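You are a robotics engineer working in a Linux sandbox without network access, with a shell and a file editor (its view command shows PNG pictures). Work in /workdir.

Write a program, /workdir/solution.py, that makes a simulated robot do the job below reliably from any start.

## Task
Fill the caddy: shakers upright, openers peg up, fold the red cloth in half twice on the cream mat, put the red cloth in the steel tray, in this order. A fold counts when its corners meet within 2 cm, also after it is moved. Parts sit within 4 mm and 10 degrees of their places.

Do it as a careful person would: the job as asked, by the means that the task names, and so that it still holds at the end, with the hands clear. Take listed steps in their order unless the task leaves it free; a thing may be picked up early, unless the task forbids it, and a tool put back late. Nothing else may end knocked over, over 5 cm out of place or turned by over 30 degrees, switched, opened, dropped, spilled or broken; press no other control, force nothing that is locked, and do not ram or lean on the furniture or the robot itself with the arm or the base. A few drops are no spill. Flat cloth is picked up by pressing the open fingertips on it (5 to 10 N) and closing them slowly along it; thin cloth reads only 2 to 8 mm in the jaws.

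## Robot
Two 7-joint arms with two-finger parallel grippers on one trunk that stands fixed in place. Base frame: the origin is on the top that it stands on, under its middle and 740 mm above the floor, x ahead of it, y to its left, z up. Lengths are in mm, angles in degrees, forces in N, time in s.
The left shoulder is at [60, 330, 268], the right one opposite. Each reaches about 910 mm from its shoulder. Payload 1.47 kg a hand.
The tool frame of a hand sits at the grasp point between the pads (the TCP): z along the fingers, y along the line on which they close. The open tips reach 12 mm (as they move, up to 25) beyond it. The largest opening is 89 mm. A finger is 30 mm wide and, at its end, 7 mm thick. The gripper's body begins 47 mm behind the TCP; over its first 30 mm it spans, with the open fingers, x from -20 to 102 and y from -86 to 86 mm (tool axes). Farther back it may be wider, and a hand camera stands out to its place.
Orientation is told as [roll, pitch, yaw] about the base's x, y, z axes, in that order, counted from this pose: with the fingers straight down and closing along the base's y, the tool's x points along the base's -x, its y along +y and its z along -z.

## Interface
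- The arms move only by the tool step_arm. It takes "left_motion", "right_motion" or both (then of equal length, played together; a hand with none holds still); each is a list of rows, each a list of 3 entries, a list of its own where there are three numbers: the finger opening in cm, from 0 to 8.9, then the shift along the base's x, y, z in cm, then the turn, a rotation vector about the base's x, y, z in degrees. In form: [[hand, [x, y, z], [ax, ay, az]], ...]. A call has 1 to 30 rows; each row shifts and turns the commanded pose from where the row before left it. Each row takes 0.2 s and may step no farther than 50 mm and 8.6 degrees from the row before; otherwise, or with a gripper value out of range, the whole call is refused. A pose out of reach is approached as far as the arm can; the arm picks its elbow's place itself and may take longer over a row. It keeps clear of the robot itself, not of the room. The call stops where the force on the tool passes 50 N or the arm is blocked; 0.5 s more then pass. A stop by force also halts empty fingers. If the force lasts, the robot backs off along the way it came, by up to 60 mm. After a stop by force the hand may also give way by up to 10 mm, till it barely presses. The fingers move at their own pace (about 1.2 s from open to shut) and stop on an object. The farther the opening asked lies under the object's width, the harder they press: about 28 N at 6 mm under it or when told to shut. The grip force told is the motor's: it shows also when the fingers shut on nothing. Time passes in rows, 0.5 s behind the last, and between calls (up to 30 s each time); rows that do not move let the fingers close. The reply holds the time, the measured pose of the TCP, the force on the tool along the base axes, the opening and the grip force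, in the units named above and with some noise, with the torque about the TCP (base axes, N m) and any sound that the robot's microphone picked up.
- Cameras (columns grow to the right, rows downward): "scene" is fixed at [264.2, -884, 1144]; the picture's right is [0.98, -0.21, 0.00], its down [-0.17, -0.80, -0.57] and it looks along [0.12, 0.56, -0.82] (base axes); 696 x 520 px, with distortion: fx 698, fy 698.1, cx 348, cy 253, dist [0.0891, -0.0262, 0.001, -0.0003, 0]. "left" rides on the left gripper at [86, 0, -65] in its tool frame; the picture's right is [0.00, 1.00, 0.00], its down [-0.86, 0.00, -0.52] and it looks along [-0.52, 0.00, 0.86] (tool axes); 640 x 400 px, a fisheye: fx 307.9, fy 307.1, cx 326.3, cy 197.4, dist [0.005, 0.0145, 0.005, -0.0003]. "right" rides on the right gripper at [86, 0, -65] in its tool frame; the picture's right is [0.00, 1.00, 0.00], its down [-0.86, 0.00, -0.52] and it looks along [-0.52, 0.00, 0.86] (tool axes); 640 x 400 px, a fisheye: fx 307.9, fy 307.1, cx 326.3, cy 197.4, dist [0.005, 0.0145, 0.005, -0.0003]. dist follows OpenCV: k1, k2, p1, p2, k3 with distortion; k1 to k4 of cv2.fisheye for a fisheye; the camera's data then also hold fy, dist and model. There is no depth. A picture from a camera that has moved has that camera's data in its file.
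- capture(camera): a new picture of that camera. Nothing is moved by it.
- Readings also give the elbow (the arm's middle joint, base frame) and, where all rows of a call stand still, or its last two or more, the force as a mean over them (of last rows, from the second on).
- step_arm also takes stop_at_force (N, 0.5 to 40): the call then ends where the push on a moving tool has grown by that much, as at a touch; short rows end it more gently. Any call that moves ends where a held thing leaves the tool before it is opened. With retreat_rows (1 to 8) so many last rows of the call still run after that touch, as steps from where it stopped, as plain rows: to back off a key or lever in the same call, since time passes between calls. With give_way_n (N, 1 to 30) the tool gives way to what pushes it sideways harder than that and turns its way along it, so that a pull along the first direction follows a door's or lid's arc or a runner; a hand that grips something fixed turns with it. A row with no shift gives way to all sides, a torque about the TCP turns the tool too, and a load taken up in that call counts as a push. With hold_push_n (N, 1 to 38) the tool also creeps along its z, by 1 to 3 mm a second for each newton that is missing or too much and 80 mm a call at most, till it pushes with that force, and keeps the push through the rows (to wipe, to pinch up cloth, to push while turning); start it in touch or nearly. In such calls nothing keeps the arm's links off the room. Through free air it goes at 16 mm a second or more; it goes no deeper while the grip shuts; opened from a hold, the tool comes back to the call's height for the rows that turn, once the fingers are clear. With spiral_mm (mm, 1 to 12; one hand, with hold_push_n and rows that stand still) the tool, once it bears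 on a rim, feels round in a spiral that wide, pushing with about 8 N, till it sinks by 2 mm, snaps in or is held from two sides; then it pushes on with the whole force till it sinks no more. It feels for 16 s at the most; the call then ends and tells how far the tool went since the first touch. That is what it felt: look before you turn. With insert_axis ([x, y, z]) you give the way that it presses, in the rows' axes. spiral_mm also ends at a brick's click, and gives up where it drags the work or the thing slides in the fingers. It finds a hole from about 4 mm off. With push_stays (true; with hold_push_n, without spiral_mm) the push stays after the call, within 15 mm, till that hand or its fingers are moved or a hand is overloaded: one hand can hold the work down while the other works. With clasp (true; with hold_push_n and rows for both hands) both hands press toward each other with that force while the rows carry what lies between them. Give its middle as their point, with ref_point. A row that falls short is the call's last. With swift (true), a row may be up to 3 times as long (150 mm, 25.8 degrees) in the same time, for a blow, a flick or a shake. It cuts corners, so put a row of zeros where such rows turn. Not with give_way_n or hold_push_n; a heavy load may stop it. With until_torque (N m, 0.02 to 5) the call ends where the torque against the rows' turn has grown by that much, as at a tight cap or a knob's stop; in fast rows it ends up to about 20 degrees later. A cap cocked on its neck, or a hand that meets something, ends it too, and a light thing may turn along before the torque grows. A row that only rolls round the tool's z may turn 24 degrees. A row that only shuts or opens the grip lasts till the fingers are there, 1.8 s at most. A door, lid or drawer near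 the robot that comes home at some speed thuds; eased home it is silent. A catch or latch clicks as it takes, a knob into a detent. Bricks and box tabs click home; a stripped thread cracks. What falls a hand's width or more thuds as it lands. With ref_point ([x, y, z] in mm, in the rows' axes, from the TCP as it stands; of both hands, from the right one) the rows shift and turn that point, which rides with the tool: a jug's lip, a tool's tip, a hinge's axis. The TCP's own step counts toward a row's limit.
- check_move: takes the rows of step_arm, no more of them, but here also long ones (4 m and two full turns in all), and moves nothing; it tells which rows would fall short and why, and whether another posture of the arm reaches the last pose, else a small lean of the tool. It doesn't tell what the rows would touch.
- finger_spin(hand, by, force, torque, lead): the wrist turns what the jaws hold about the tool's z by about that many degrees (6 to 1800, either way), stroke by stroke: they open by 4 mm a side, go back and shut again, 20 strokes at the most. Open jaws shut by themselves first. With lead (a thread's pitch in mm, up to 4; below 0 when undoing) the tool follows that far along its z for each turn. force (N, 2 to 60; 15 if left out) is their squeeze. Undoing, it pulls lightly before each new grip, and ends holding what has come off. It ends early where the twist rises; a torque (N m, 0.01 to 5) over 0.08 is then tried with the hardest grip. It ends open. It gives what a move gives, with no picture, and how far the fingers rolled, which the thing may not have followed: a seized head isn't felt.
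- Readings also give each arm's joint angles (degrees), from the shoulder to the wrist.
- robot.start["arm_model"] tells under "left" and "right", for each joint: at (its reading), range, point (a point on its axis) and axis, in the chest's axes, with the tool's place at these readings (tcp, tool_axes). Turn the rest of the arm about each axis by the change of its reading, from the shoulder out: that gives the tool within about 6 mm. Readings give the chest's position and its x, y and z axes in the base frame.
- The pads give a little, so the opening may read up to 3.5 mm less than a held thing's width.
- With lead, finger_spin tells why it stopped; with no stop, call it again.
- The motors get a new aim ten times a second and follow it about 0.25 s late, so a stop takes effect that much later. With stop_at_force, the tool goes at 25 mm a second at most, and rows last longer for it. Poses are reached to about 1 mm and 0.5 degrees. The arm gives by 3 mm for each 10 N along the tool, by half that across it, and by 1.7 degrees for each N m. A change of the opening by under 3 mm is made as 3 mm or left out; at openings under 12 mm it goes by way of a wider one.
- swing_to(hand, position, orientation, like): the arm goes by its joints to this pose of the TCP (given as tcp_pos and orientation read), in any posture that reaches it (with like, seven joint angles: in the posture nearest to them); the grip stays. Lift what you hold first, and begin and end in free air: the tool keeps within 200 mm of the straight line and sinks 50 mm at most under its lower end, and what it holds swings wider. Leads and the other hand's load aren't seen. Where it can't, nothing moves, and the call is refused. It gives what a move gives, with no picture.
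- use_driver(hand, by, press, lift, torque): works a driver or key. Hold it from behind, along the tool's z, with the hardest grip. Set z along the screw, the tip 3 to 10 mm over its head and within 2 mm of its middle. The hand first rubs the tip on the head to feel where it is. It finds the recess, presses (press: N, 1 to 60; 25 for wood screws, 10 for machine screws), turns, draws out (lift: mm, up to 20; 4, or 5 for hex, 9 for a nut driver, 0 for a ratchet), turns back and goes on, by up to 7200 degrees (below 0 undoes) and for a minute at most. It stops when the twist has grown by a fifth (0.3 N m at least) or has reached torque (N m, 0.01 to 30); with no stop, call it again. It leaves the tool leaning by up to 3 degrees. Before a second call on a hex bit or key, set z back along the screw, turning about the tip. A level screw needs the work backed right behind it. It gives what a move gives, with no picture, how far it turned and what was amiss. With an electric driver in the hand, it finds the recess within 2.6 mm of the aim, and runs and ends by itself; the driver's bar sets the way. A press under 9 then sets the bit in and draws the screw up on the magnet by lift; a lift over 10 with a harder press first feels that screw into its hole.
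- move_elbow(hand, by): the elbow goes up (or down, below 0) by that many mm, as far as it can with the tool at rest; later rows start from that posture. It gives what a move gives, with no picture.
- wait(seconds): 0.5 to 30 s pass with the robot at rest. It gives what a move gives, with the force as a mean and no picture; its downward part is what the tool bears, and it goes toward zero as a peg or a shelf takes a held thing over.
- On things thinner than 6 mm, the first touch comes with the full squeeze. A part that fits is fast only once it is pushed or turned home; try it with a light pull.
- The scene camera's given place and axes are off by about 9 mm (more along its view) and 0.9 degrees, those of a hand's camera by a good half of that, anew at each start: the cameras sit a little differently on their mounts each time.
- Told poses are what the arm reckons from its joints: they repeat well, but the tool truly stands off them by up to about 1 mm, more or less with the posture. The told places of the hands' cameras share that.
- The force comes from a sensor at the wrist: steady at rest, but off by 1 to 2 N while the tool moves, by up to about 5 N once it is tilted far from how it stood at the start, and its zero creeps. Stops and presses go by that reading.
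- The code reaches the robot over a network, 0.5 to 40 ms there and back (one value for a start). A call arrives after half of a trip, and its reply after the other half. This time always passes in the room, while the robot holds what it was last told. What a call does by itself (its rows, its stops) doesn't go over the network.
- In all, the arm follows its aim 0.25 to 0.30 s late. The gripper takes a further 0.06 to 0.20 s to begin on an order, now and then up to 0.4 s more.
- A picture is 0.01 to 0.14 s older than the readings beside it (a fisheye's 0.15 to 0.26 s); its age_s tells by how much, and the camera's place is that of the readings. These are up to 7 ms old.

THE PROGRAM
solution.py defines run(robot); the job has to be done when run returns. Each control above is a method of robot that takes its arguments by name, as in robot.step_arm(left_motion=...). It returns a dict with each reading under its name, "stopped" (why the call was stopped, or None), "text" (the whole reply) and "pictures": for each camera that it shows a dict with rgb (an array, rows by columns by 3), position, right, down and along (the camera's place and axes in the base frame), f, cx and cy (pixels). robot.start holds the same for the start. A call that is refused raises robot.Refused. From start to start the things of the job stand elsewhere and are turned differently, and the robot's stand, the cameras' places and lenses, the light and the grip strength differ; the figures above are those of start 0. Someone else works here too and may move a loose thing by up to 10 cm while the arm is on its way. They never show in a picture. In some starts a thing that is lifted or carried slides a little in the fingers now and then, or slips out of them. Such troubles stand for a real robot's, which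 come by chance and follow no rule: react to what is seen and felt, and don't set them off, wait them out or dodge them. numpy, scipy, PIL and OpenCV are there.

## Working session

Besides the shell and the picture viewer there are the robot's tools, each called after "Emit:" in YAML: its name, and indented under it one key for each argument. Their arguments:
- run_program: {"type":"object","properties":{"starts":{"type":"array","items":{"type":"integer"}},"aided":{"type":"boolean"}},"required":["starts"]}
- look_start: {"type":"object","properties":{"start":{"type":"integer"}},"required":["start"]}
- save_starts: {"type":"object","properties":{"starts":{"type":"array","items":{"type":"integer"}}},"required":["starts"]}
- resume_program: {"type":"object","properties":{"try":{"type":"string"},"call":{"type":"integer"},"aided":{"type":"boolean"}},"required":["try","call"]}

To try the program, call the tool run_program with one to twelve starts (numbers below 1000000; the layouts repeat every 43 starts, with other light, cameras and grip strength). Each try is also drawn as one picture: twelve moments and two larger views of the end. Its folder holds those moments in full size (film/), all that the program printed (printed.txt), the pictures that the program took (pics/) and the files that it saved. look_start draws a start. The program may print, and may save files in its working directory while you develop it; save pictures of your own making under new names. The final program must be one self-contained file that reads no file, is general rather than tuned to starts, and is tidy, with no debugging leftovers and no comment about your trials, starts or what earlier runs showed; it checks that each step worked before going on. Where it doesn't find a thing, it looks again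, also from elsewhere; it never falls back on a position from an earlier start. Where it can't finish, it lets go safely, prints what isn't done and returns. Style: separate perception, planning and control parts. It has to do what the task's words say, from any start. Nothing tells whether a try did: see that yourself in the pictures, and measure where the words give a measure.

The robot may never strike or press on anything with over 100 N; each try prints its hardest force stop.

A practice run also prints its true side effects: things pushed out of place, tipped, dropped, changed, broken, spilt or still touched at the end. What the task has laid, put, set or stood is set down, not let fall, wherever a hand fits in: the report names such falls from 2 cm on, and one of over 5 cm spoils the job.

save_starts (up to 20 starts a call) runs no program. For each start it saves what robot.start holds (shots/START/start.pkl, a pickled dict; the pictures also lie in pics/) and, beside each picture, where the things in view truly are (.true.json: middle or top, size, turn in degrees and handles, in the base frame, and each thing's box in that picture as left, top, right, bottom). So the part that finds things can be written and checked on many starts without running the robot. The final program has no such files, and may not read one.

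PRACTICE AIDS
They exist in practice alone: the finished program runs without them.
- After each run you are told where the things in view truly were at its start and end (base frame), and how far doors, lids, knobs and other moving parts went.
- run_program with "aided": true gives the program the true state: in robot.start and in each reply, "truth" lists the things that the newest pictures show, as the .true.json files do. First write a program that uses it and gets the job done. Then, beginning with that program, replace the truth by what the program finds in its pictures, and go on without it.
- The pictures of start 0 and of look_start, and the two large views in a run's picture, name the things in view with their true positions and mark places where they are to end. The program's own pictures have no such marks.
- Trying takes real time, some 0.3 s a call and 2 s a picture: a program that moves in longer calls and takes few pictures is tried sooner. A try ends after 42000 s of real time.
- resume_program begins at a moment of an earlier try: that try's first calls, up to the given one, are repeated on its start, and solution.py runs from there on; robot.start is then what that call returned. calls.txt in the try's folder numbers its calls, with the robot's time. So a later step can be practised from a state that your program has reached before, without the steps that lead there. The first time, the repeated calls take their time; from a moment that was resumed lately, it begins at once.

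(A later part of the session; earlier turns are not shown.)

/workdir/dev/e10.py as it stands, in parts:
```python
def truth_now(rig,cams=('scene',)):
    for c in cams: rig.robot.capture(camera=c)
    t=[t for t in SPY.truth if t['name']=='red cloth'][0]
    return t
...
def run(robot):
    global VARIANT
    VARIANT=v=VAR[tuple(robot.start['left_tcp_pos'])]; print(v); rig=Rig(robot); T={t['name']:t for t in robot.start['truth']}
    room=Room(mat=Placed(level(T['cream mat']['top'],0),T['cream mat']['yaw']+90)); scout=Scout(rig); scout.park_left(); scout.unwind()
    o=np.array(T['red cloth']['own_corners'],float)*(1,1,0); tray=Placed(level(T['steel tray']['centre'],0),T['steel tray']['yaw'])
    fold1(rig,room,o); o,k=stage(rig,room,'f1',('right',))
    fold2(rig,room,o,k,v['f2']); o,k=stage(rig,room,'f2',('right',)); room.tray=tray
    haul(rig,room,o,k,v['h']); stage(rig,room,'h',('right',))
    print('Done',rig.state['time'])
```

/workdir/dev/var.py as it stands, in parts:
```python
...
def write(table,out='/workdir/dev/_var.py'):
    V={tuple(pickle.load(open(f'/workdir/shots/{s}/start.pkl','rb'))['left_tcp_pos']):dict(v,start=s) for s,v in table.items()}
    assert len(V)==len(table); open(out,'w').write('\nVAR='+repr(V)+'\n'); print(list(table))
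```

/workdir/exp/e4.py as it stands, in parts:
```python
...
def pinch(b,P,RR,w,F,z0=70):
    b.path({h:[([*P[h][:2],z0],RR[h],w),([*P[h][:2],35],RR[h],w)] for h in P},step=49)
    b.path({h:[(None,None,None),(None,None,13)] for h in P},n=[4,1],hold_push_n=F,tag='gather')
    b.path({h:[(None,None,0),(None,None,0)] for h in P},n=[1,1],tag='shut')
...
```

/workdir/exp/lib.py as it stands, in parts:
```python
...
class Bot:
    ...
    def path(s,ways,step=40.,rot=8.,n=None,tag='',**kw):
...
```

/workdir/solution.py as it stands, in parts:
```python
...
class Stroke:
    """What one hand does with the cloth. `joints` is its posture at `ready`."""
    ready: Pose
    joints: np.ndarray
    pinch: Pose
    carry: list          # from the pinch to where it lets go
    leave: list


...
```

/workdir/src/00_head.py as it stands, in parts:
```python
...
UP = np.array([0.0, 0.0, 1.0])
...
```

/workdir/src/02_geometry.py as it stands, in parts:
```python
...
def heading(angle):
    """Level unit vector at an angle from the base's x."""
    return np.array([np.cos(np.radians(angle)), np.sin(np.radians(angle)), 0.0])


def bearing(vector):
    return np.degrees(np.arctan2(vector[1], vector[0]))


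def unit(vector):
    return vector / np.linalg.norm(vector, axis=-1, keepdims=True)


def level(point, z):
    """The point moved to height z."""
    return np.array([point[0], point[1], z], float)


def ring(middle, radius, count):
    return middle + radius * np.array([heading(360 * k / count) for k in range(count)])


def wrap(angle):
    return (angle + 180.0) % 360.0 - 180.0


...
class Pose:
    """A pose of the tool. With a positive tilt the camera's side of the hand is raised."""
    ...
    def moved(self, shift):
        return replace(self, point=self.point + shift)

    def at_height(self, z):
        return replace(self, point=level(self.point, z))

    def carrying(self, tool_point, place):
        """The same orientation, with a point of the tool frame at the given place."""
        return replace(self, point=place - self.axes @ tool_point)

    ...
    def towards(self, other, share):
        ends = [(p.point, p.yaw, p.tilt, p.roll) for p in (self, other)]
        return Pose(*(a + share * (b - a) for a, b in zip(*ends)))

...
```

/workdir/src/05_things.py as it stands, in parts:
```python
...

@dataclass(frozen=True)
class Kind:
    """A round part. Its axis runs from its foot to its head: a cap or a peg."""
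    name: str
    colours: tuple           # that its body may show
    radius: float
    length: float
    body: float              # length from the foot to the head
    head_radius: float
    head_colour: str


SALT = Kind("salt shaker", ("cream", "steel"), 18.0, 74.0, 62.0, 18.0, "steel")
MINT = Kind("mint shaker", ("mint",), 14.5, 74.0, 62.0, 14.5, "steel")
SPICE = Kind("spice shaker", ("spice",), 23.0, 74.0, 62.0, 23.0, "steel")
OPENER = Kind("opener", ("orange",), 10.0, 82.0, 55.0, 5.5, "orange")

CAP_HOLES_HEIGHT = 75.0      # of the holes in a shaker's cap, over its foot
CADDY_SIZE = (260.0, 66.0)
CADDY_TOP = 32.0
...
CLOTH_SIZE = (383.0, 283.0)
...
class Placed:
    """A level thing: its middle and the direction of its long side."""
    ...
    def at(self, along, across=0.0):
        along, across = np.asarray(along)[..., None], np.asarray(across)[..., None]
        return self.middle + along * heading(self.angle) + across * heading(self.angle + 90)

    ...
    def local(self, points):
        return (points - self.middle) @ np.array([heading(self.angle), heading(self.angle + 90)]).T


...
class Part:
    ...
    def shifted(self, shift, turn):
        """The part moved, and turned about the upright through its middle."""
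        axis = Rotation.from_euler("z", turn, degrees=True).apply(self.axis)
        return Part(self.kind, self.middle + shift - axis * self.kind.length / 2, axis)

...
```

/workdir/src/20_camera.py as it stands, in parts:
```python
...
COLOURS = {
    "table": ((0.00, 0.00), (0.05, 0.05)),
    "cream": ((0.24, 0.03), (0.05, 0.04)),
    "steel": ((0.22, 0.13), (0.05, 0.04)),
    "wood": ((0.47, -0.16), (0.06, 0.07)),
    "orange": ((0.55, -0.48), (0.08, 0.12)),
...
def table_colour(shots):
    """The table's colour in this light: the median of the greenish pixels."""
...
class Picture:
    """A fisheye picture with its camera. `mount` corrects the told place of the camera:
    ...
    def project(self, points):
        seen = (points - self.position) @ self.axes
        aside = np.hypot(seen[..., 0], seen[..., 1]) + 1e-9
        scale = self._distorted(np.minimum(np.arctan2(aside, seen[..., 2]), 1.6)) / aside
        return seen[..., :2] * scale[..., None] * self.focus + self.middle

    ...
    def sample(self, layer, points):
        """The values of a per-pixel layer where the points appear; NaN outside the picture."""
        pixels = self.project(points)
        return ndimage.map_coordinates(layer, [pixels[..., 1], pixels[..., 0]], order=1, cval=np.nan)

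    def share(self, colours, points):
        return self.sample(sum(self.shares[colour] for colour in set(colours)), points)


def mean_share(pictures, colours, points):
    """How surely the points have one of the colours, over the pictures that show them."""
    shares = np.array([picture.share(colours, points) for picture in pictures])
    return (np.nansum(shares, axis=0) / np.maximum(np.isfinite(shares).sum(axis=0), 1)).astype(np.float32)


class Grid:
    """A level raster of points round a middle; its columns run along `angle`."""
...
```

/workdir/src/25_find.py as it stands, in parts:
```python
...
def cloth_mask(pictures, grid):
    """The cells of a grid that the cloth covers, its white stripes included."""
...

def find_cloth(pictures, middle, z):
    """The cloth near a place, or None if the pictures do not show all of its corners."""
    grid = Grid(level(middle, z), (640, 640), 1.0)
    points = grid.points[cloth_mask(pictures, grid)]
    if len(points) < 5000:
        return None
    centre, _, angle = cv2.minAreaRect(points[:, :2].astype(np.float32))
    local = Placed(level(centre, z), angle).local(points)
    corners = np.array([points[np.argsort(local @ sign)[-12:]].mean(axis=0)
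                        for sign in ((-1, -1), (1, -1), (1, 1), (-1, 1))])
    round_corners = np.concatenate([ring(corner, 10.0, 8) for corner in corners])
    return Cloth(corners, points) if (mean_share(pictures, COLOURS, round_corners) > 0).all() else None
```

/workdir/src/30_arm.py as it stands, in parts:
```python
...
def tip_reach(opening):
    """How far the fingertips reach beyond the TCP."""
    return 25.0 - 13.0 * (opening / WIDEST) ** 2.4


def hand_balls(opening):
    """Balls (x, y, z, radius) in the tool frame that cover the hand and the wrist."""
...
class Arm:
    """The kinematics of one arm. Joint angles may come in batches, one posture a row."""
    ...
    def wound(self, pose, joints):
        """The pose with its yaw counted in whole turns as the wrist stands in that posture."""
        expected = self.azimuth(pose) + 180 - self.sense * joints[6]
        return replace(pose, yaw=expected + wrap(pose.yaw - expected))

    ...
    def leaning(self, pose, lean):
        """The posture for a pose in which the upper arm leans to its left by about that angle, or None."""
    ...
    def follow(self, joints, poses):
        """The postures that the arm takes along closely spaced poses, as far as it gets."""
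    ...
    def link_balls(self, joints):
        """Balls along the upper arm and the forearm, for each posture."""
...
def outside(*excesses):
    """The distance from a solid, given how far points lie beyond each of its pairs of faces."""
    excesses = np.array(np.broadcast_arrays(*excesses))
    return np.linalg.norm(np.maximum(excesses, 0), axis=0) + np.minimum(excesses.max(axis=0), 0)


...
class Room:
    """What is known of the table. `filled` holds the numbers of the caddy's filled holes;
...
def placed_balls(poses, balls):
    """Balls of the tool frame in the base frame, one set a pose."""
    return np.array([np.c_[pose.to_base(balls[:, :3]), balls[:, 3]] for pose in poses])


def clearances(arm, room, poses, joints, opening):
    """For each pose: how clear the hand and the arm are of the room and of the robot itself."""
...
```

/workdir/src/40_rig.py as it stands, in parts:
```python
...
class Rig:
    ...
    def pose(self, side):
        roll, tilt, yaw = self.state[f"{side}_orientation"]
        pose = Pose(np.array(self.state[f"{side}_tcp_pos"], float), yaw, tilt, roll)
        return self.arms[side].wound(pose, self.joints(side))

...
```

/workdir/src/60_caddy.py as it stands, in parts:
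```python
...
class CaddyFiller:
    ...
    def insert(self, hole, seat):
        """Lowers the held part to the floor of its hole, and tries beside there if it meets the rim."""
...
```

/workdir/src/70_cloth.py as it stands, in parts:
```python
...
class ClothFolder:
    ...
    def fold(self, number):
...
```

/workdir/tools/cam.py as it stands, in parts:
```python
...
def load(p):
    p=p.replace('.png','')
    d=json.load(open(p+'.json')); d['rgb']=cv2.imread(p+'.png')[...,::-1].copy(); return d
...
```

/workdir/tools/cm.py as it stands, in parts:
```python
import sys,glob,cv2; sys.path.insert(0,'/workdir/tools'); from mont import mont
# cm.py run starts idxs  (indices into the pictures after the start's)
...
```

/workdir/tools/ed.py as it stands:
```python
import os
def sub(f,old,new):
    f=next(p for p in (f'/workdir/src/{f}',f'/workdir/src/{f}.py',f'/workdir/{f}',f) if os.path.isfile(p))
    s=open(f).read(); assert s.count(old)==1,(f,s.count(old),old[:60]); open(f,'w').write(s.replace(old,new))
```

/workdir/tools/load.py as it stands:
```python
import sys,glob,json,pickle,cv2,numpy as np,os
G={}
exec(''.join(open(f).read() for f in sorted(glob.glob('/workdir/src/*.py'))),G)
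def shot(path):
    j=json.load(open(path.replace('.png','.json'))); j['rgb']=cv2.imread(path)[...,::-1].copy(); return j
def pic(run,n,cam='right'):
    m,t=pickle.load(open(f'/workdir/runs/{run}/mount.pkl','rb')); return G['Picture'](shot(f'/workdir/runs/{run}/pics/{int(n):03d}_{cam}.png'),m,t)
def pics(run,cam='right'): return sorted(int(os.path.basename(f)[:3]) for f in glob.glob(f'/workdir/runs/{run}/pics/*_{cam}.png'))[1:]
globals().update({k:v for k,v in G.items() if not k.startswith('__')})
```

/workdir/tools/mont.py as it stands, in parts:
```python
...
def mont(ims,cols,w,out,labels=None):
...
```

```bash
cd /workdir; ls runs | tail -26 | tr '\n' ' '; ls runs/021_start*/ | head -30; ls runs/021_start*/pics | head -40 | tr '\n' ' '; python3 tools/st.py 020 h; python3 tools/st.py 021 h; python3 -c "
import pickle;s=pickle.load(open('shots/0/start.pkl','rb'));print(s['arm_model']['right']['range'],s['arm_model']['left']['range'])"; cat tools/mont.py tools/v.sh
```

```text
019_start95 019_start99 020_start0 020_start1 020_start11 020_start15 020_start16 020_start3 020_start30 020_start31 020_start32 020_start33 020_start37 020_start8 021_start0 021_start1 021_start11 021_start15 021_start16 021_start3 021_start30 021_start31 021_start32 021_start33 021_start37 021_start8 runs/021_start0/:
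calls.txt
film
film.png
log.pkl
out.txt
pics
printed.txt
solution.py
stages.pkl

runs/021_start1/:
calls.txt
film
film.png
log.pkl
out.txt
pics
printed.txt
solution.py
stages.pkl

runs/021_start11/:
calls.txt
film
film.png
log.pkl
out.txt
pics
printed.txt
runs/021_start0/pics: 000_left.json 000_left.png 000_right.json 000_right.png 000_scene.json 000_scene.png 022_right.json 022_right.png 032_scene.json 032_scene.png 037_right.json 037_right.png 039_right.json 039_right.png 042_right.json 042_right.png 045_right.json 045_right.png 051_right.json 051_right.png 061_right.json 061_right.png 064_right.json 064_right.png 068_right.json 068_right.png  runs/021_start1/pics: 000_left.json 000_left.png 000_right.json 000_right.png 000_scene.json 000_scene.png 021_right.json 021_right.png 031_scene.json 031_scene.png 036_right.json 020:0 roll4 F6 as(20, 26, 32)
020:1 roll4 F6 as(32, 32, 26)
020:3 roll2 F6 as(20, 26, 32) rad0.9
020:8 roll6 F6 as(20, 26, 32)
020:11 roll4 F12 as(20, 26, 32) ir85
020:15 roll4 F3 as(20, 32, 26) ir85
020:16 roll6 F12 as(26, 20, 26) rad0.9
020:30 roll4 F6 side1.6 as(26, 32, 26)
020:31 roll6 F6 side1.6 as(20, 32, 20) ir100
020:32 roll8 F6 as(32, 26, 20) ir85
020:33 roll4 F6 as(23, 29, 23) ir75
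020:37 roll6 F6 as(29, 23, 36)
021:0 / roll8 w4.4 |h *11/12* 0[-5 5] 1[1 11] 2[4 0] z[8 8 10 6] ang-33 at[-126 39]
021:1 roll11 / roll11 w2.1 |h *184/184* 0[0 0] 1[-70 -170] 2[-74 -151] z[7 5 5 5] ang4 at[-96 28]
021:3 a24 roll10 / roll8 a36
021:8 roll6 / roll10 a36 w3.6 |h *10/14* 0[-1 4] 1[-1 8] 2[0 -2] z[14 17 17 6] ang-33 at[-131 33]
021:11 a24 aim0 / roll6 w3.7 |h *22/22* 0[-6 3] 1[3 3] 2[2 -17] z[7 8 10 5] ang-49 at[-76 95]
021:15 ir28 il15 aim0 / roll8 a28 w1.6 |h *21/22* 0[-6 7] 1[1 5] 2[4 -12] z[7 8 11 5] ang-45 at[-104 59]
021:16 a34 usep1 / roll8 twist20
021:30 roll11 a27 F10 rad0.88 / roll8 z45
021:31 ir14 aim0 rad1.0 / roll12 a40 w3.5 |h *19/29* 0[-6 5] 1[4 19] 2[4 13] z[7 26 23 5] ang-51 at[-82 98]
021:32 F3.5 over10 / roll8 a40 F8 w3.2 |h *14/19* 0[-9 3] 1[1 4] 2[-7 -8] z[30 31 18 20] ang-50 at[-60 101]
021:33 roll13 a27 aim0 over0 / roll8 a54 w4.0 |h *209/209* 0[4 14] 1[-139 -138] 2[-141 -137] z[33 33 27 18] ang-5 at[-91 41]
021:37 ir28 il15 roll10 over8 aim0 / roll6 a40 w3.2 |h *16/27* 0[-7 1] 1[3 14] 2[4 6] z[7 28 26 5] ang-53 at[-71 105]
[[-175.0, 175.0], [-116.0, 118.0], [-175.0, 175.0], [-3.0, 181.0], [-175.0, 175.0], [-95.0, 178.0], [-175.0, 175.0]] [[-175.0, 175.0], [-116.0, 118.0], [-175.0, 175.0], [-3.0, 181.0], [-175.0, 175.0], [-95.0, 178.0], [-175.0, 175.0]]
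import sys,cv2,numpy as np
def mont(ims,cols,w,out,labels=None):
    r=[]
    for i,im in enumerate(ims):
        h=int(im.shape[0]*w/im.shape[1]); im=cv2.resize(im,(w,h),interpolation=cv2.INTER_AREA if w<im.shape[1] else cv2.INTER_CUBIC)
        if labels: cv2.putText(im,str(labels[i]),(4,16),0,0.5,(0,255,255),1)
        r.append(im)
    H=max(i.shape[0] for i in r)
    r=[np.pad(i,((0,H-i.shape[0]),(0,0),(0,0))) for i in r]
    while len(r)%cols: r.append(np.zeros_like(r[0]))
    cv2.imwrite(out,np.vstack([np.hstack(r[i:i+cols]) for i in range(0,len(r),cols)]))
if __name__=='__main__':
    out,cols,w=sys.argv[1],int(sys.argv[2]),int(sys.argv[3]); f=sys.argv[4:]
    mont([cv2.imread(x) for x in f],cols,w,out,['/'.join(x.split('/')[-3:]).replace('/pics','').replace('.png','')[-34:] for x in f])
#!/bin/bash
# v.sh run from to [width]
sed 's/ j\[[^]]*\]//; s/ ([0-9]*s)//; s/step_arm/s/; s/swing_to {.*}/swing/; s/stop_at_force/saf/; s/stopped in row/row/; s/(right hand): //' runs/$1/out.txt | awk -v a=$2 -v b=$3 '/^#/{n=substr($1,2)+0} n>=a&&n<=b' | cut -c1-${4:-170}
```

```bash
cd /workdir; cat > /tmp/a.py <<'E'
import sys; sys.path.insert(0,'tools')
from load import *
from mont import mont
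ims=[];lab=[]
for s in (0,8,11,15,31,32,37):
    run=f'021_start{s}'; ns=pics(run); D=pickle.load(open(f'runs/{run}/stages.pkl','rb'))
    sh=shot(f'runs/{run}/pics/{ns[-2]:03d}_right.png'); table=table_colour([shot(f'runs/{run}/pics/000_right.png'),shot(f'runs/{run}/pics/{ns[-1]:03d}_right.png')])
    p=Picture(sh,np.zeros(6),table); st=[x for x in D['S'] if x['tag']=='hdown'][0]
    m=np.array(st['t']['own_corners'],float).mean(0); k=np.array(st['t']['corners'],float); far=k[np.argmax(np.linalg.norm(k-m,axis=1))]
    g=Grid(level((m+far)/2,15),(300,300),1.0)
    px=p.project(g.points).astype(np.float32); top=cv2.remap(sh['rgb'][...,::-1],px[...,0],px[...,1],1)
    v=p.sample(p.brightness,g.points); mask=ndimage.binary_erosion(cloth_mask([p],g)&np.isfinite(p.share(['cloth'],g.points)),iterations=6)
    v=cv2.GaussianBlur(np.nan_to_num(v),(0,0),1.5); gy,gx=np.gradient(v); z=(gx+1j*gy)[mask]; q=(z**4/(abs(z)**2+1e-9)**1.5).sum()
    print(s,'true',round(bearing(far-m)+36.4,1),'stripes',round(np.degrees(np.angle(q))/4,1),'coh',round(abs(q)/abs(z).sum(),2))
    ims+=[sh['rgb'][...,::-1].copy(),top[::-1].copy()]; lab+=[s,s]
mont(ims[0::2],4,400,'view/a.png',lab[0::2]); mont(ims[1::2],4,400,'view/b.png',lab[1::2])
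cv2.imwrite('view/c.png',np.vstack([cv2.imread('view/a.png'),cv2.imread('view/b.png')]))
E
python3 /tmp/a.py
```

```text
0 true -3.7 stripes 5.8 coh 0.42
8 true 7.2 stripes 2.4 coh 0.44
11 true -13.7 stripes -12.2 coh 0.36
15 true -6.5 stripes -7.9 coh 0.41
31 true -17.7 stripes -17.1 coh 0.39
32 true -19.2 stripes -13.1 coh 0.41
37 true -19.2 stripes -17.2 coh 0.41
```

View /workdir/view/c.png

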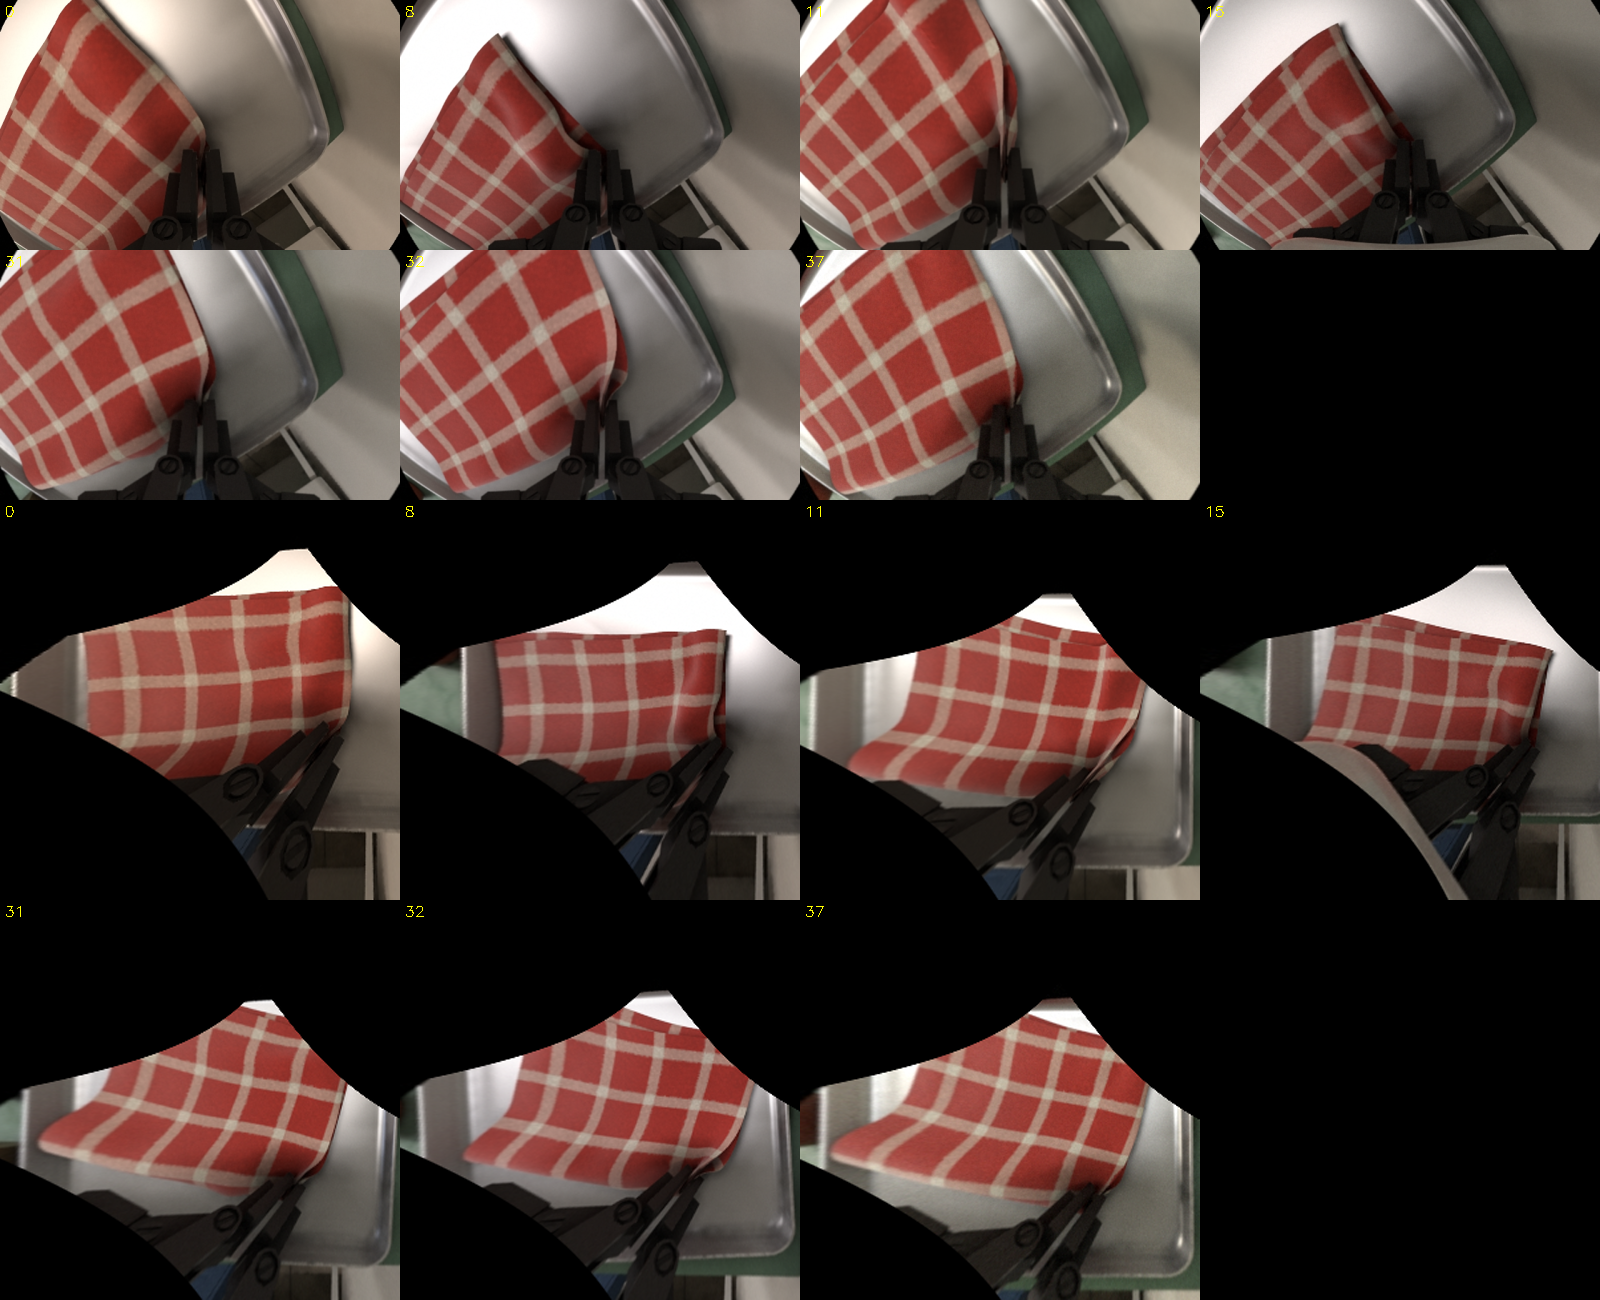

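```bash
cd /workdir; cp src/37_fold.py exp/old_37_fold.py; cp src/70_cloth.py exp/old_70_cloth.py
cat > src/37_fold.py <<'E'


# ---------------------------------------------------------------- planning: the cloth

SIDES = ("right", "left")
READY = 180.0            # height of the TCP at which a hand gets ready
CLOTH_HOVER = 120.0
LET_GO = 25.0            # the opening at which the fingers leave the cloth
ELBOW_LEANS = (0, 15, -15, 30, -30, 45, -45, -55)
PACKET = np.array(CLOTH_SIZE) / 2           # the size of the cloth when folded twice
# Where the first crease may come to lie, from the mat's middle.
CREASE_ALONG = (120.0, 90.0, 150.0, 60.0, 180.0, 30.0)
CREASE_ACROSS = 10.0
CREASE_INSETS = {"right": 15.0, "left": 28.0}
CREASE_LEADS = {"right": 1.0, "left": 5.0}  # of the pinches ahead of the line that halves the cloth
HEM_INSETS = {"right": 21.0, "left": 171.0}
HEM_HELD = 18.0          # how much of the hem reaches up between the fingers
HEM_DRIFT = 0.0
CORNER_HELD = 35.0
TOW_HEIGHT = 35.0
TRAIL = 150.0            # how far behind the fingers the towed packet pivots
BERTH = (10.0, -6.0)     # of the packet's middle in the tray: its open corner stays well off the rim


@dataclass(frozen=True)
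class Pinch:
    """How the fingers take up the cloth. At an edge, one of them stands `depth` inside it while
    the other, on which the hand leans, sweeps in from outside."""
    opening: float
    force: float
    depth: float = 0.0
    lean: float = 0.0


CREASE_PINCH = Pinch(48.0, 7.0)
HEM_PINCHES = (Pinch(34.0, 6.0, 24.0, 7.0), Pinch(37.0, 6.0, 27.0, 7.0), Pinch(46.0, 6.0, 36.0, 4.0))
CORNER_PINCH = Pinch(50.0, 5.0, 42.0, 8.0)


@dataclass(frozen=True)
class Stroke:
    """What one hand does with the cloth."""
    start: Pose                  # with the open fingertips just over the cloth
    sweep: np.ndarray            # the direction toward the finger that stands still, or zeros
    lift: np.ndarray             # the first shift with the cloth in the fingers
    carry: list
    lay: list
    leave: list
    ready: Pose = None
    joints: np.ndarray = None    # the posture at `ready`

    def aimed(self, shift):
        """The stroke with the place where it lays the cloth shifted."""
        return replace(self, lay=[pose.moved(shift) for pose in self.lay],
                       leave=[pose.moved(shift) for pose in self.leave])


def tips_at(place, height, yaw, lean=np.zeros(3)):
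    """The pose with the shut fingertips at a height over a place. The wrist leans along `lean`,
    a level vector in degrees."""
    turn = Rotation.from_rotvec(np.cross(UP, lean), degrees=True) * Rotation.from_euler("z", yaw, degrees=True)
    roll, tilt, turned = turn.as_euler("xyz", degrees=True)
    return Pose(place, yaw + wrap(turned - yaw), tilt, roll).carrying(UP * tip_reach(0), level(place, height))


def edge_start(edge, course, yaw, pinch, height):
    """The pose from which the fingers sweep an edge inward along a course."""
    ahead = heading(course)
    return tips_at(edge + ahead * (pinch.depth - pinch.opening / 2), height, yaw, -ahead * pinch.lean)


def crease_strokes(side, cloth, goal):
    """Strokes for the first fold. Both hands pinch up the line that halves the cloth and lift it
    until the halves hang side by side; then they lay it down at the goal, with the crease ahead."""
    right, left = cloth.corners[:2].mean(axis=0), cloth.corners[2:].mean(axis=0)
    line, outward = Placed((right + left) / 2, bearing(left - right) - 90), 1 if side == "left" else -1
    lead, across = CREASE_LEADS[side], outward * (np.linalg.norm(left - right) / 2 - CREASE_INSETS[side])
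    flap = PACKET[0]
    for turn in (-90 * outward, 90 * outward):
        def tips(ahead, height, lean=0.0):
            return tips_at(goal.at(lead + ahead, across), height, goal.angle + turn, heading(goal.angle) * lean)

        yield Stroke(tips_at(line.at(lead, across), 10.0, line.angle + turn), np.zeros(3), UP * 32,
                     carry=[tips(-flap - 35, flap + 15), tips(-flap, flap - 15), tips(-20, 22, 15)],
                     lay=[tips(0, 14, 15)], leave=[tips(25, 34, 15), tips(25, CLOTH_HOVER)])


def hem_strokes(side, cloth, pinch):
    """Strokes for the second fold. Both hands sweep up the hem on the right and bring it over
    in an arc to the hem on the left."""
    near, far, _, opposite = cloth.corners
    course, width = bearing(opposite - near), np.linalg.norm(opposite - near)
    ahead, edge = heading(course), near + unit(far - near) * HEM_INSETS[side]
    yaw, radius = course + (90 if side == "left" else -90), 0.89 * (PACKET[1] - HEM_HELD)
    for inward in (0.0, 12.0) if side == "right" else (0.0,):       # a lean that makes room for the other arm
        def tips(along, height, lean):
            place = edge + ahead * along + heading(course - 90) * HEM_DRIFT * along / width
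            return tips_at(place, height, yaw, ahead * lean + heading(course + 90) * inward * min(height / 80, 1) ** 2)

        arc = [tips(width / 2 - radius * np.cos(np.radians(angle)), 8 + radius * np.sin(np.radians(angle)),
                    max(angle - 60, 0) / 5) for angle in (35, 60, 90, 115, 135)]
        yield Stroke(edge_start(edge, course, yaw, pinch, 11.0), ahead, ahead * (42 - pinch.depth) + UP * 27, arc,
                     lay=[tips(width - HEM_HELD - 8, 34, 15), tips(width - HEM_HELD, 15, 15)],
                     leave=[tips(width + 12, 18, 0), tips(width + 12, CLOTH_HOVER, 0)])


def berth_in(tray):
    """Where the packet's pivot is to end, with the course from there to its closed corner."""
    middle = Placed(tray.at(*BERTH), tray.angle - bearing(PACKET))
    return replace(middle, middle=middle.at(np.linalg.norm(PACKET) / 2 - CORNER_HELD - TRAIL))


def towing(arm, packet, height=TOW_HEIGHT, beyond=0.0):
    """The pose that holds the packet by its closed corner; far out, the wrist leans back for more reach."""
    place = packet.at(TRAIL + beyond)
    back = level(arm.shoulder - place, 0)
    return tips_at(place, height, packet.angle - 90, unit(back) * max(np.linalg.norm(back) - 560, 0) / 4.7)


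def turning(arm, packet, course):
    """Poses that swing the packet about its pivot to a course."""
    angles = packet.angle + np.linspace(0, wrap(course - packet.angle), 4)[1:]
    return [towing(arm, replace(packet, angle=angle)) for angle in angles]


def tow_leg(arm, packet, berth, short):
    """Poses that turn the packet toward its berth and draw it to `short` before there; and where it then lies."""
    course = berth.angle + np.clip(wrap(bearing(berth.middle - packet.middle) - berth.angle), -50, 40)
    way = Placed(packet.middle, course)
    length = max(way.local(berth.middle)[0] - short, 0.0)
    stages = [Placed(way.at(share * length), course) for share in (1 / 3, 2 / 3, 1)]
    return turning(arm, packet, course) + [towing(arm, stage) for stage in stages], stages[-1]


def packet_of(cloth):
    """The pivot of the twice folded cloth, with the course from there to its closed corner."""
    diagonal = Placed(cloth.corners[1], bearing(cloth.corners[1] - cloth.corners[3]))
    return replace(diagonal, middle=diagonal.at(-CORNER_HELD - TRAIL))


def tow_stroke(arm, cloth, tray):
    """The stroke that draws the packet into the tray by its closed corner, where no layer can stay behind."""
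    packet, berth = packet_of(cloth), berth_in(tray)
    inward = packet.angle + 180
    leg, there = tow_leg(arm, packet, berth, 0.0)
    return Stroke(edge_start(cloth.corners[1], inward, packet.angle - 90, CORNER_PINCH, 19.0), heading(inward),
                  UP * 20, leg + turning(arm, there, berth.angle), lay=[towing(arm, berth, 26.0, 3.0)],
                  leave=[towing(arm, berth, 50.0, 9.0), towing(arm, berth, CLOTH_HOVER, -30.0)])


def rehearse(arm, room, stroke, elbow_lean, aside):
    """The stroke with a pose to get ready in, its cost and the balls that cover the arm along it;
    None if the arm cannot do it with its elbow leaning so."""
    def halved(poses):
        return [pose for start, goal in zip(poses, poses[1:]) for pose in (start.towards(goal, 0.5), goal)]

    start, joints = stroke.start, arm.leaning(stroke.start, elbow_lean)
    if joints is None or arm.slack(joints) < 4:
        return None
    start = arm.wound(start, joints)
    ready = Pose(level(start.point + aside, READY), start.yaw + arm.sense * (joints[6] - np.clip(joints[6], -100, 100)))
    ways = halved([start, start.at_height(CLOTH_HOVER), ready]), halved([start, *stroke.carry, *stroke.lay, *stroke.leave])
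    back, on = (arm.follow(joints, way) for way in ways)
    if len(back) + len(on) < sum(map(len, ways)):
        return None
    way, path = ways[0] + ways[1], np.concatenate([back, on])
    slack, gap = arm.slack(path).min(), clearances(arm, room, way, path, LET_GO).min()
    if slack < 4 or gap < 4:
        return None
    cost = abs(elbow_lean) / 30 + max(15 - slack, 0) / 4 + max(12 - abs(path[:, 5]).min(), 0) / 4
    balls = np.concatenate([placed_balls(way, hand_balls(LET_GO)), arm.link_balls(path)], axis=1)
    return replace(stroke, ready=arm.wound(ready, back[-1]), joints=back[-1]), cost, balls


def apart(balls, others):
    gaps = np.linalg.norm(balls[:, :, None, :3] - others[:, None, :, :3], axis=-1)
    return (gaps - balls[:, :, None, 3] - others[:, None, :, 3]).min()


def plan_hands(arms, room, strokes_for):
    """The best pair of strokes in which the arms keep clear of each other, or None.
    strokes_for(side) gives the strokes that a hand may use, the preferred one first."""
    choices = []
    for side, turn in zip(SIDES, (-90, 90)):
        aside = heading(room.mat.angle + turn) * 60
        choices.append([(found[0], found[1] + rank, found[2]) for rank, stroke in enumerate(strokes_for(side))
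                        for lean in ELBOW_LEANS if (found := rehearse(arms[side], room, stroke, lean, aside))])
        if not choices[-1]:
            return None
    best, least = None, np.inf
    for (right, right_cost, right_balls), (left, left_cost, left_balls) in itertools.product(*choices):
        if right_cost + left_cost < least and (gap := apart(right_balls, left_balls)) > 3:
            if (cost := right_cost + left_cost + max(25 - gap, 0) / 6) < least:
                best, least = {"right": right, "left": left}, cost
                PLANLOG[:] = round(cost, 1), round(gap), round(right_cost, 1), round(left_cost, 1)
    return best


PLANLOG = []


def plan_second_fold(arms, room, cloth, pinch):
    return plan_hands(arms, room, lambda side: hem_strokes(side, cloth, pinch))


def plan_first_fold(arms, room, cloth):
    """The strokes of a first fold that leaves the second one possible, and the cloth as it then lies; or None."""
    for along in CREASE_ALONG:
        goal = Placed(room.mat.at(along, CREASE_ACROSS), room.mat.angle)
        folded = Cloth(replace(goal, middle=goal.at(-PACKET[0] / 2)).corners((PACKET[0], CLOTH_SIZE[1])))
        strokes = plan_hands(arms, room, lambda side: crease_strokes(side, cloth, goal))
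        if strokes is not None and plan_second_fold(arms, room, folded, HEM_PINCHES[0]) is not None:
            return strokes, folded
    return None


def plan_tow(arm, room, cloth):
    """The stroke of the right hand that brings the packet into the tray, or None."""
    stroke = tow_stroke(arm, cloth, room.tray)
    choices = [rehearse(arm, replace(room, tray=None), stroke, lean, np.zeros(3)) for lean in ELBOW_LEANS]
    return min(filter(None, choices), key=lambda choice: choice[1], default=[None])[0]
E
python3 - <<'E'
import sys; sys.path.insert(0,'/workdir/tools')
from ed import sub
s=open('/workdir/src/05_things.py').read(); i=s.index('@dataclass(frozen=True)\nclass Cloth:')
s=s[:i]+'''@dataclass(frozen=True)
class Cloth:
    """The cloth's outline from above. Along the mat, its corners are: near right, far right, far left, near left."""
    corners: np.ndarray

    @property
    def middle(self):
        return self.corners.mean(axis=0)

    @property
    def sides(self):
        """The lengths of its sides, in two pairs of (along the mat, across it)."""
        return np.linalg.norm(np.roll(self.corners, -1, axis=0) - self.corners, axis=1).reshape(2, 2)

    def measures(self, size, tolerance):
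        return abs(self.sides - size).max() < tolerance
'''
open('/workdir/src/05_things.py','w').write(s)
s=open('/workdir/src/25_find.py').read(); i=s.index('def find_cloth(')
s=s[:i]+'''def outermost(points, direction):
    return points[np.argsort(points @ heading(direction))[-12:]].mean(axis=0) + heading(direction) * 2


def find_cloth(pictures, near, angle):
    """The cloth near a place, at that place's height, or None if the pictures do not show all of
    its corners. These are counted from the side that runs about along `angle`."""
    grid = Grid(near, (640, 640), 1.0)
    points = grid.points[cloth_mask(pictures, grid)]
    if len(points) < 5000:
        return None
    angle += wrap(4 * (cv2.minAreaRect(points[:, :2].astype(np.float32))[2] - angle)) / 4
    corners = np.array([outermost(points, angle + turn) for turn in (-135, -45, 45, 135)])
    round_corners = np.concatenate([ring(corner, 10.0, 8) for corner in corners])
    return Cloth(corners) if (mean_share(pictures, COLOURS, round_corners) > 0).all() else None


def find_cloth_corner(picture, near, direction):
    """The cloth's corner that points in a direction, if it is in view near a place; else None."""
    grid = Grid(near, (130, 130), 1.0, direction - 45)
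    points = grid.points[cloth_mask([picture], grid)]
    if len(points) < 1500:
        return None
    corner = outermost(points, direction)
    in_view = np.isfinite(picture.share(["cloth"], ring(corner, 10.0, 8))).all()
    return corner if in_view and np.linalg.norm(corner - near) < 35 else None


def cloth_has_moved(picture, cloth):
    """Whether a picture shows the cloth well outside its outline, or none well inside."""
    grid = Grid(cloth.middle, (600, 600), 2.0)
    outline = np.zeros(grid.shape[::-1], np.uint8)
    cv2.fillConvexPoly(outline, np.int32((cloth.corners - grid.origin)[:, :2] / grid.pitch), 1)
    in_view = ndimage.minimum_filter(np.isfinite(picture.share(["cloth"], grid.points)), 15)
    covered = cloth_mask([picture], grid)
    wrong = ndimage.binary_opening(in_view & (covered != outline), np.ones((6, 6)))
    print("  moved?", int(wrong.sum()), int((in_view & covered).sum()))
    return wrong.sum() > 300


def stripes_angle(picture, near, angle):
    """The direction of the cloth's stripes round a place that is nearest to `angle`; None if too few are in view."""
    grid = Grid(near, (220, 220), 1.0)
    in_view = np.isfinite(picture.share(["cloth"], grid.points))
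    inside = ndimage.binary_erosion(cloth_mask([picture], grid) & in_view, iterations=6)
    if inside.sum() < 4000:
        return None
    view = cv2.GaussianBlur(np.nan_to_num(picture.sample(picture.brightness, grid.points)), (0, 0), 1.5)
    up, right = np.gradient(view)
    slopes = (right + 1j * up)[inside]
    return angle + wrap(np.angle((abs(slopes) * np.exp(4j * np.angle(slopes))).sum(), deg=True) - 4 * angle) / 4
'''
open('/workdir/src/25_find.py','w').write(s)
E
cat > /tmp/p.py <<'E'
import sys,time; sys.path.insert(0,'tools')
from load import *
import load
def setup(st):
    start=pickle.load(open(f'shots/{st}/start.pkl','rb')); T={}
    for f in glob.glob(f'shots/{st}/**/*.true.json',recursive=True):
        t=json.load(open(f)); T.update({x['name']:x for x in (t if isinstance(t,list) else t['things'])})
    mat=Placed(level(T['cream mat']['top'],0),T['cream mat']['yaw']+90); mat=replace(mat,angle=wrap(2*mat.angle)/2)
    tray=Placed(level(T['steel tray']['centre'],0),mat.angle+wrap(2*(T['steel tray']['yaw']-mat.angle))/2)
    cn=[n for n in T if 'caddy' in n][0]; c=T[cn]
    caddy=Placed(level(c.get('centre',c.get('top')),CADDY_TOP),c['yaw'])
    room=Room(mat=mat,tray=tray,wall=Placed(mat.at(365),mat.angle),caddy=caddy,filled=frozenset(range(5)))
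    o=np.array(T['red cloth']['own_corners'],float)[[1,2,3,0]]*(1,1,0)
    return start,room,Cloth(o),c
if __name__=='__main__':
  for st in map(int,sys.argv[1:]):
    start,room,cloth,c=setup(st); arms={s:Arm(start,s) for s in SIDES}; t=time.time()
    r=plan_first_fold(arms,room,cloth); t1=time.time()-t
    if r is None: print(st,'NONE'); continue
    strokes,folded=r; l2=list(PLANLOG); al=room.mat.local(folded.corners[1])[0]
    plan_hands(arms,room,lambda side:crease_strokes(side,cloth,Placed(room.mat.at(al,10),room.mat.angle))); l1=list(PLANLOG)
    s2=plan_second_fold(arms,room,folded,HEM_PINCHES[0])
    k=folded.corners; packet=Cloth(np.array([(k[0]+k[3])/2,(k[1]+k[2])/2,k[2],k[3]])); tw=plan_tow(arms['right'],room,packet)
    f=lambda s:' '.join(f"{int(wrap(x.start.yaw-room.mat.angle))}:{x.joints[[1,2,6]].round().astype(int).tolist()}" for x in s.values())
    print(st,room.mat.middle[:2].round(),round(room.mat.angle),'end',round(al),f'{t1:.1f}s',[float(x) for x in l1],f(strokes),'|',[float(x) for x in l2],f(s2),'|',tw and tw.joints[[1,2,6]].round().astype(int).tolist(), room.mat.local(room.caddy.corners(CADDY_SIZE)).max(0).round())
E
python3 /tmp/p.py 0 2 5 14 22 4 9 13
```

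```text
0 NONE
2 NONE
5 NONE
14 NONETraceback (most recent call last):
  File "/tmp/p.py", line 17, in <module>
    start,room,cloth,c=setup(st); arms={s:Arm(start,s) for s in SIDES}; t=time.time()
                       ~~~~~^^^^
  File "/tmp/p.py", line 9, in setup
    tray=Placed(level(T['steel tray']['centre'],0),mat.angle+wrap(2*(T['steel tray']['yaw']-mat.angle))/2)
                      ~^^^^^^^^^^^^^^
KeyError: 'steel tray'
```

```bash
cd /workdir; ls shots | tr '\n' ' '; ls -R shots/22 | head -20; python3 - <<'E'
import sys; sys.path.insert(0,'/tmp'); sys.path.insert(0,'tools')
from p import *
start,room,cloth,c=setup(0); print(room, cloth, c)
arms={s:Arm(start,s) for s in SIDES}
goal=Placed(room.mat.at(120,10),room.mat.angle)
for side in SIDES:
  for k in crease_strokes(side,cloth,goal):
    print(side,k.start,[ (arms[side].leaning(k.start,l) is not None, rehearse(arms[side],room,k,l,np.zeros(3)) is not None) for l in ELBOW_LEANS])
E
cat dev/data.py | head -40
```

```text
0 1 10 11 12 13 14 15 16 17 18 19 2 20 21 22 23 24 25 26 27 28 29 3 30 31 32 33 34 35 36 37 38 39 4 40 41 42 43 44 45 46 47 48 49 5 50 51 52 53 54 55 56 57 58 59 6 7 8 9 shots/22:
pics
start.pkl

shots/22/pics:
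000_left.json
000_left.png
000_left.true.json
000_right.json
000_right.png
000_right.true.json
000_scene.json
000_scene.png
000_scene.true.json
Room(mat=Placed(middle=array([429.,  30.,   0.]), angle=0.0), wall=Placed(middle=array([794.,  30.,   0.]), angle=0.0), tray=Placed(middle=array([ 640., -266.,    0.]), angle=-3.0), caddy=Placed(middle=array([ 351., -336.,   32.]), angle=4.0), loose=(), filled=frozenset({0, 1, 2, 3, 4}), allowance=0.0) Cloth(corners=array([[ 223., -110.,    0.],
       [ 605., -123.,    0.],
       [ 611.,  159.,    0.],
       [ 228.,  172.,    0.]])) {'name': 'stall caddy', 'centre': [351.0, -336.0, 16.0], 'size': [260.0, 66.0, 32.0], 'yaw': 4.0, 'tilt': 0, 'foot_top_z': [0.0, 32.0], 'box': [-37, -96, 129, 173]}
right Pose(point=array([ 415.29230743, -101.52235194,   35.        ]), yaw=np.float64(88.882670781595), tilt=np.float64(0.0), roll=np.float64(0.0)) [(True, True), (True, False), (True, False), (True, False), (True, False), (True, False), (True, True), (True, True)]
right Pose(point=array([ 415.29230743, -101.52235194,   35.        ]), yaw=np.float64(-91.117329218405), tilt=np.float64(0.0), roll=np.float64(0.0)) [(True, False), (True, False), (True, False), (True, False), (True, False), (True, False), (True, False), (True, False)]
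left Pose(point=array([423.95305384, 137.40782473,  35.        ]), yaw=np.float64(-91.117329218405), tilt=np.float64(0.0), roll=np.float64(0.0)) [(True, False), (True, False), (True, False), (True, False), (True, False), (True, False), (True, False), (True, False)]
left Pose(point=array([423.95305384, 137.40782473,  35.        ]), yaw=np.float64(88.882670781595), tilt=np.float64(0.0), roll=np.float64(0.0)) [(True, True), (True, False), (True, False), (True, False), (True, False), (True, True), (True, False), (True, False)]
import sys,glob,json,pickle,numpy as np,cv2,re,ast
sys.path.insert(0,'/workdir/tools'); from cam import load; from mont import mont
def src(*names):
    return '\n'.join(open(f).read() for n in names for f in sorted(glob.glob(f'/workdir/src/{n}*.py')))
def shots(run,cam='right'): return [load(f) for f in sorted(glob.glob(f'{run}/pics/*_{cam}.png'))]
def truth(run):
    T={}
    for n,name,kw,r in pickle.load(open(run+'/log.pkl','rb')):
        for t in r.get('truth') or []:
            k=t['name']
            if k=='peg opener':
                k=[q for q in('opener1','opener2') if q not in T or np.hypot(*(np.array(T[q]['centre'])-t['centre'])[:2])<20]
                if not k: continue
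                k=k[0]
            T.setdefault(k,t)
    return T
def show(ims,cols,w,lab=None,out='m1'): mont([np.ascontiguousarray(np.clip(np.nan_to_num(i),0,255).astype(np.uint8)[...,::-1]) if i.ndim==3 else cv2.cvtColor(np.clip(np.nan_to_num(i),0,255).astype(np.uint8),cv2.COLOR_GRAY2BGR) for i in ims],cols,w,f'/workdir/view/{out}.png',lab or ['']*len(ims))
```

```bash
cd /workdir; python3 - <<'E'
import sys; sys.path.insert(0,'/tmp'); sys.path.insert(0,'tools')
from p import *
start,room,cloth,c=setup(0)
arms={s:Arm(start,s) for s in SIDES}
goal=Placed(room.mat.at(120,10),room.mat.angle)
def halved(poses): return [pose for start, goal in zip(poses, poses[1:]) for pose in (start.towards(goal, 0.5), goal)]
for side in SIDES:
  k=next(crease_strokes(side,cloth,goal)); arm=arms[side]
  for l in (0,15,-15,30):
    j=arm.leaning(k.start,l); way=halved([k.start,*k.carry,*k.lay,*k.leave]); p=arm.follow(j,way)
    print(side,l,j.round(),len(p),len(way),p[-1].round() if len(p) else '',clearances(arm,room,way[:len(p)],p,25).round() if len(p) else '')
    st=arm.wound(k.start,j); ready = Pose(level(st.point, READY), st.yaw + arm.sense * (j[6] - np.clip(j[6], -100, 100))); b=arm.follow(j,halved([st,st.at_height(120),ready])); print('   ',b.round().tolist(),arm.sense)
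E
```

```text
right 0 [ 33.  12.   0. 139.   0.  29. 124.] 12 12 [ 32.  24.  -8. 100.   4.  57. 113.] [159. 185. 193. 197. 107.  54.  54.  37.  56.  59.  81. 116.]
    [[33.0, 6.0, -0.0, 138.0, 0.0, 36.0, 124.0], [33.0, 0.0, -0.0, 136.0, 0.0, 44.0, 124.0], [33.0, -3.0, 0.0, 134.0, 0.0, 49.0, 112.0], [33.0, -6.0, -0.0, 132.0, -0.0, 54.0, 100.0]] 1.0
right 15 [ 84.  19. -50. 138.  28.  33. 104.] 0 12  
    [[92.0, 11.0, -59.0, 138.0, 16.0, 38.0, 112.0], [100.0, 1.0, -68.0, 136.0, 1.0, 44.0, 123.0], [102.0, -8.0, -68.0, 134.0, -10.0, 50.0, 130.0], [100.0, -14.0, -65.0, 131.0, -15.0, 56.0, 132.0]] 1.0
right -15 [-19.  19.  50. 138. -28.  33. 144.] 0 12  
    [[-27.0, 11.0, 59.0, 138.0, -16.0, 38.0, 136.0], [-35.0, 1.0, 67.0, 136.0, -1.0, 44.0, 124.0], [-34.0, -7.0, 66.0, 134.0, 9.0, 49.0, 95.0], [-29.0, -11.0, 60.0, 131.0, 12.0, 55.0, 70.0]] 1.0
right 30 [102.  32. -67. 136.  48.  41.  90.] 4 12 [ 153.   31. -120.  135.   29.   65.  105.] [109.  97. 102. 105.]
    [[110.0, 28.0, -78.0, 136.0, 40.0, 46.0, 95.0], [120.0, 25.0, -90.0, 134.0, 33.0, 51.0, 99.0], [127.0, 26.0, -98.0, 132.0, 31.0, 56.0, 100.0], [131.0, 27.0, -104.0, 130.0, 30.0, 61.0, 100.0]] 1.0
left 0 [ 28.  11.   0. 141.  -0.  28. 117.] 12 12 [ 27.  20.  -9. 106.   4.  55. 106.] [218. 189. 203. 219. 220.  85.  61.  37.  89.  77. 112. 138.]
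    [[28.0, 4.0, 0.0, 140.0, -0.0, 36.0, 117.0], [28.0, -2.0, 0.0, 138.0, -0.0, 43.0, 117.0], [28.0, -5.0, -0.0, 136.0, -0.0, 49.0, 108.0], [28.0, -8.0, -0.0, 134.0, -0.0, 54.0, 100.0]] -1.0
left 15 [-27.  18.  53. 140. -28.  32. 137.] 0 12  
    [[-37.0, 10.0, 65.0, 140.0, -14.0, 37.0, 127.0], [-47.0, -6.0, 75.0, 138.0, 8.0, 44.0, 110.0], [-40.0, -12.0, 66.0, 136.0, 15.0, 50.0, 87.0], [-34.0, -15.0, 59.0, 133.0, 16.0, 56.0, 67.0]] -1.0
left -15 [ 83.  18. -53. 140.  28.  32.  96.] 0 12  
    [[93.0, 10.0, -65.0, 140.0, 14.0, 37.0, 106.0], [103.0, -6.0, -75.0, 138.0, -8.0, 44.0, 123.0], [99.0, -14.0, -70.0, 136.0, -17.0, 51.0, 130.0], [96.0, -18.0, -65.0, 133.0, -20.0, 57.0, 133.0]] -1.0
left 30 [-44.  32.  69. 138. -49.  41. 152.] 0 12  
    [[-53.0, 28.0, 81.0, 138.0, -40.0, 45.0, 146.0], [-64.0, 26.0, 94.0, 136.0, -34.0, 51.0, 143.0], [-67.0, 34.0, 100.0, 134.0, -39.0, 60.0, 121.0], [-67.0, 41.0, 105.0, 131.0, -43.0, 69.0, 98.0]] -1.0
```

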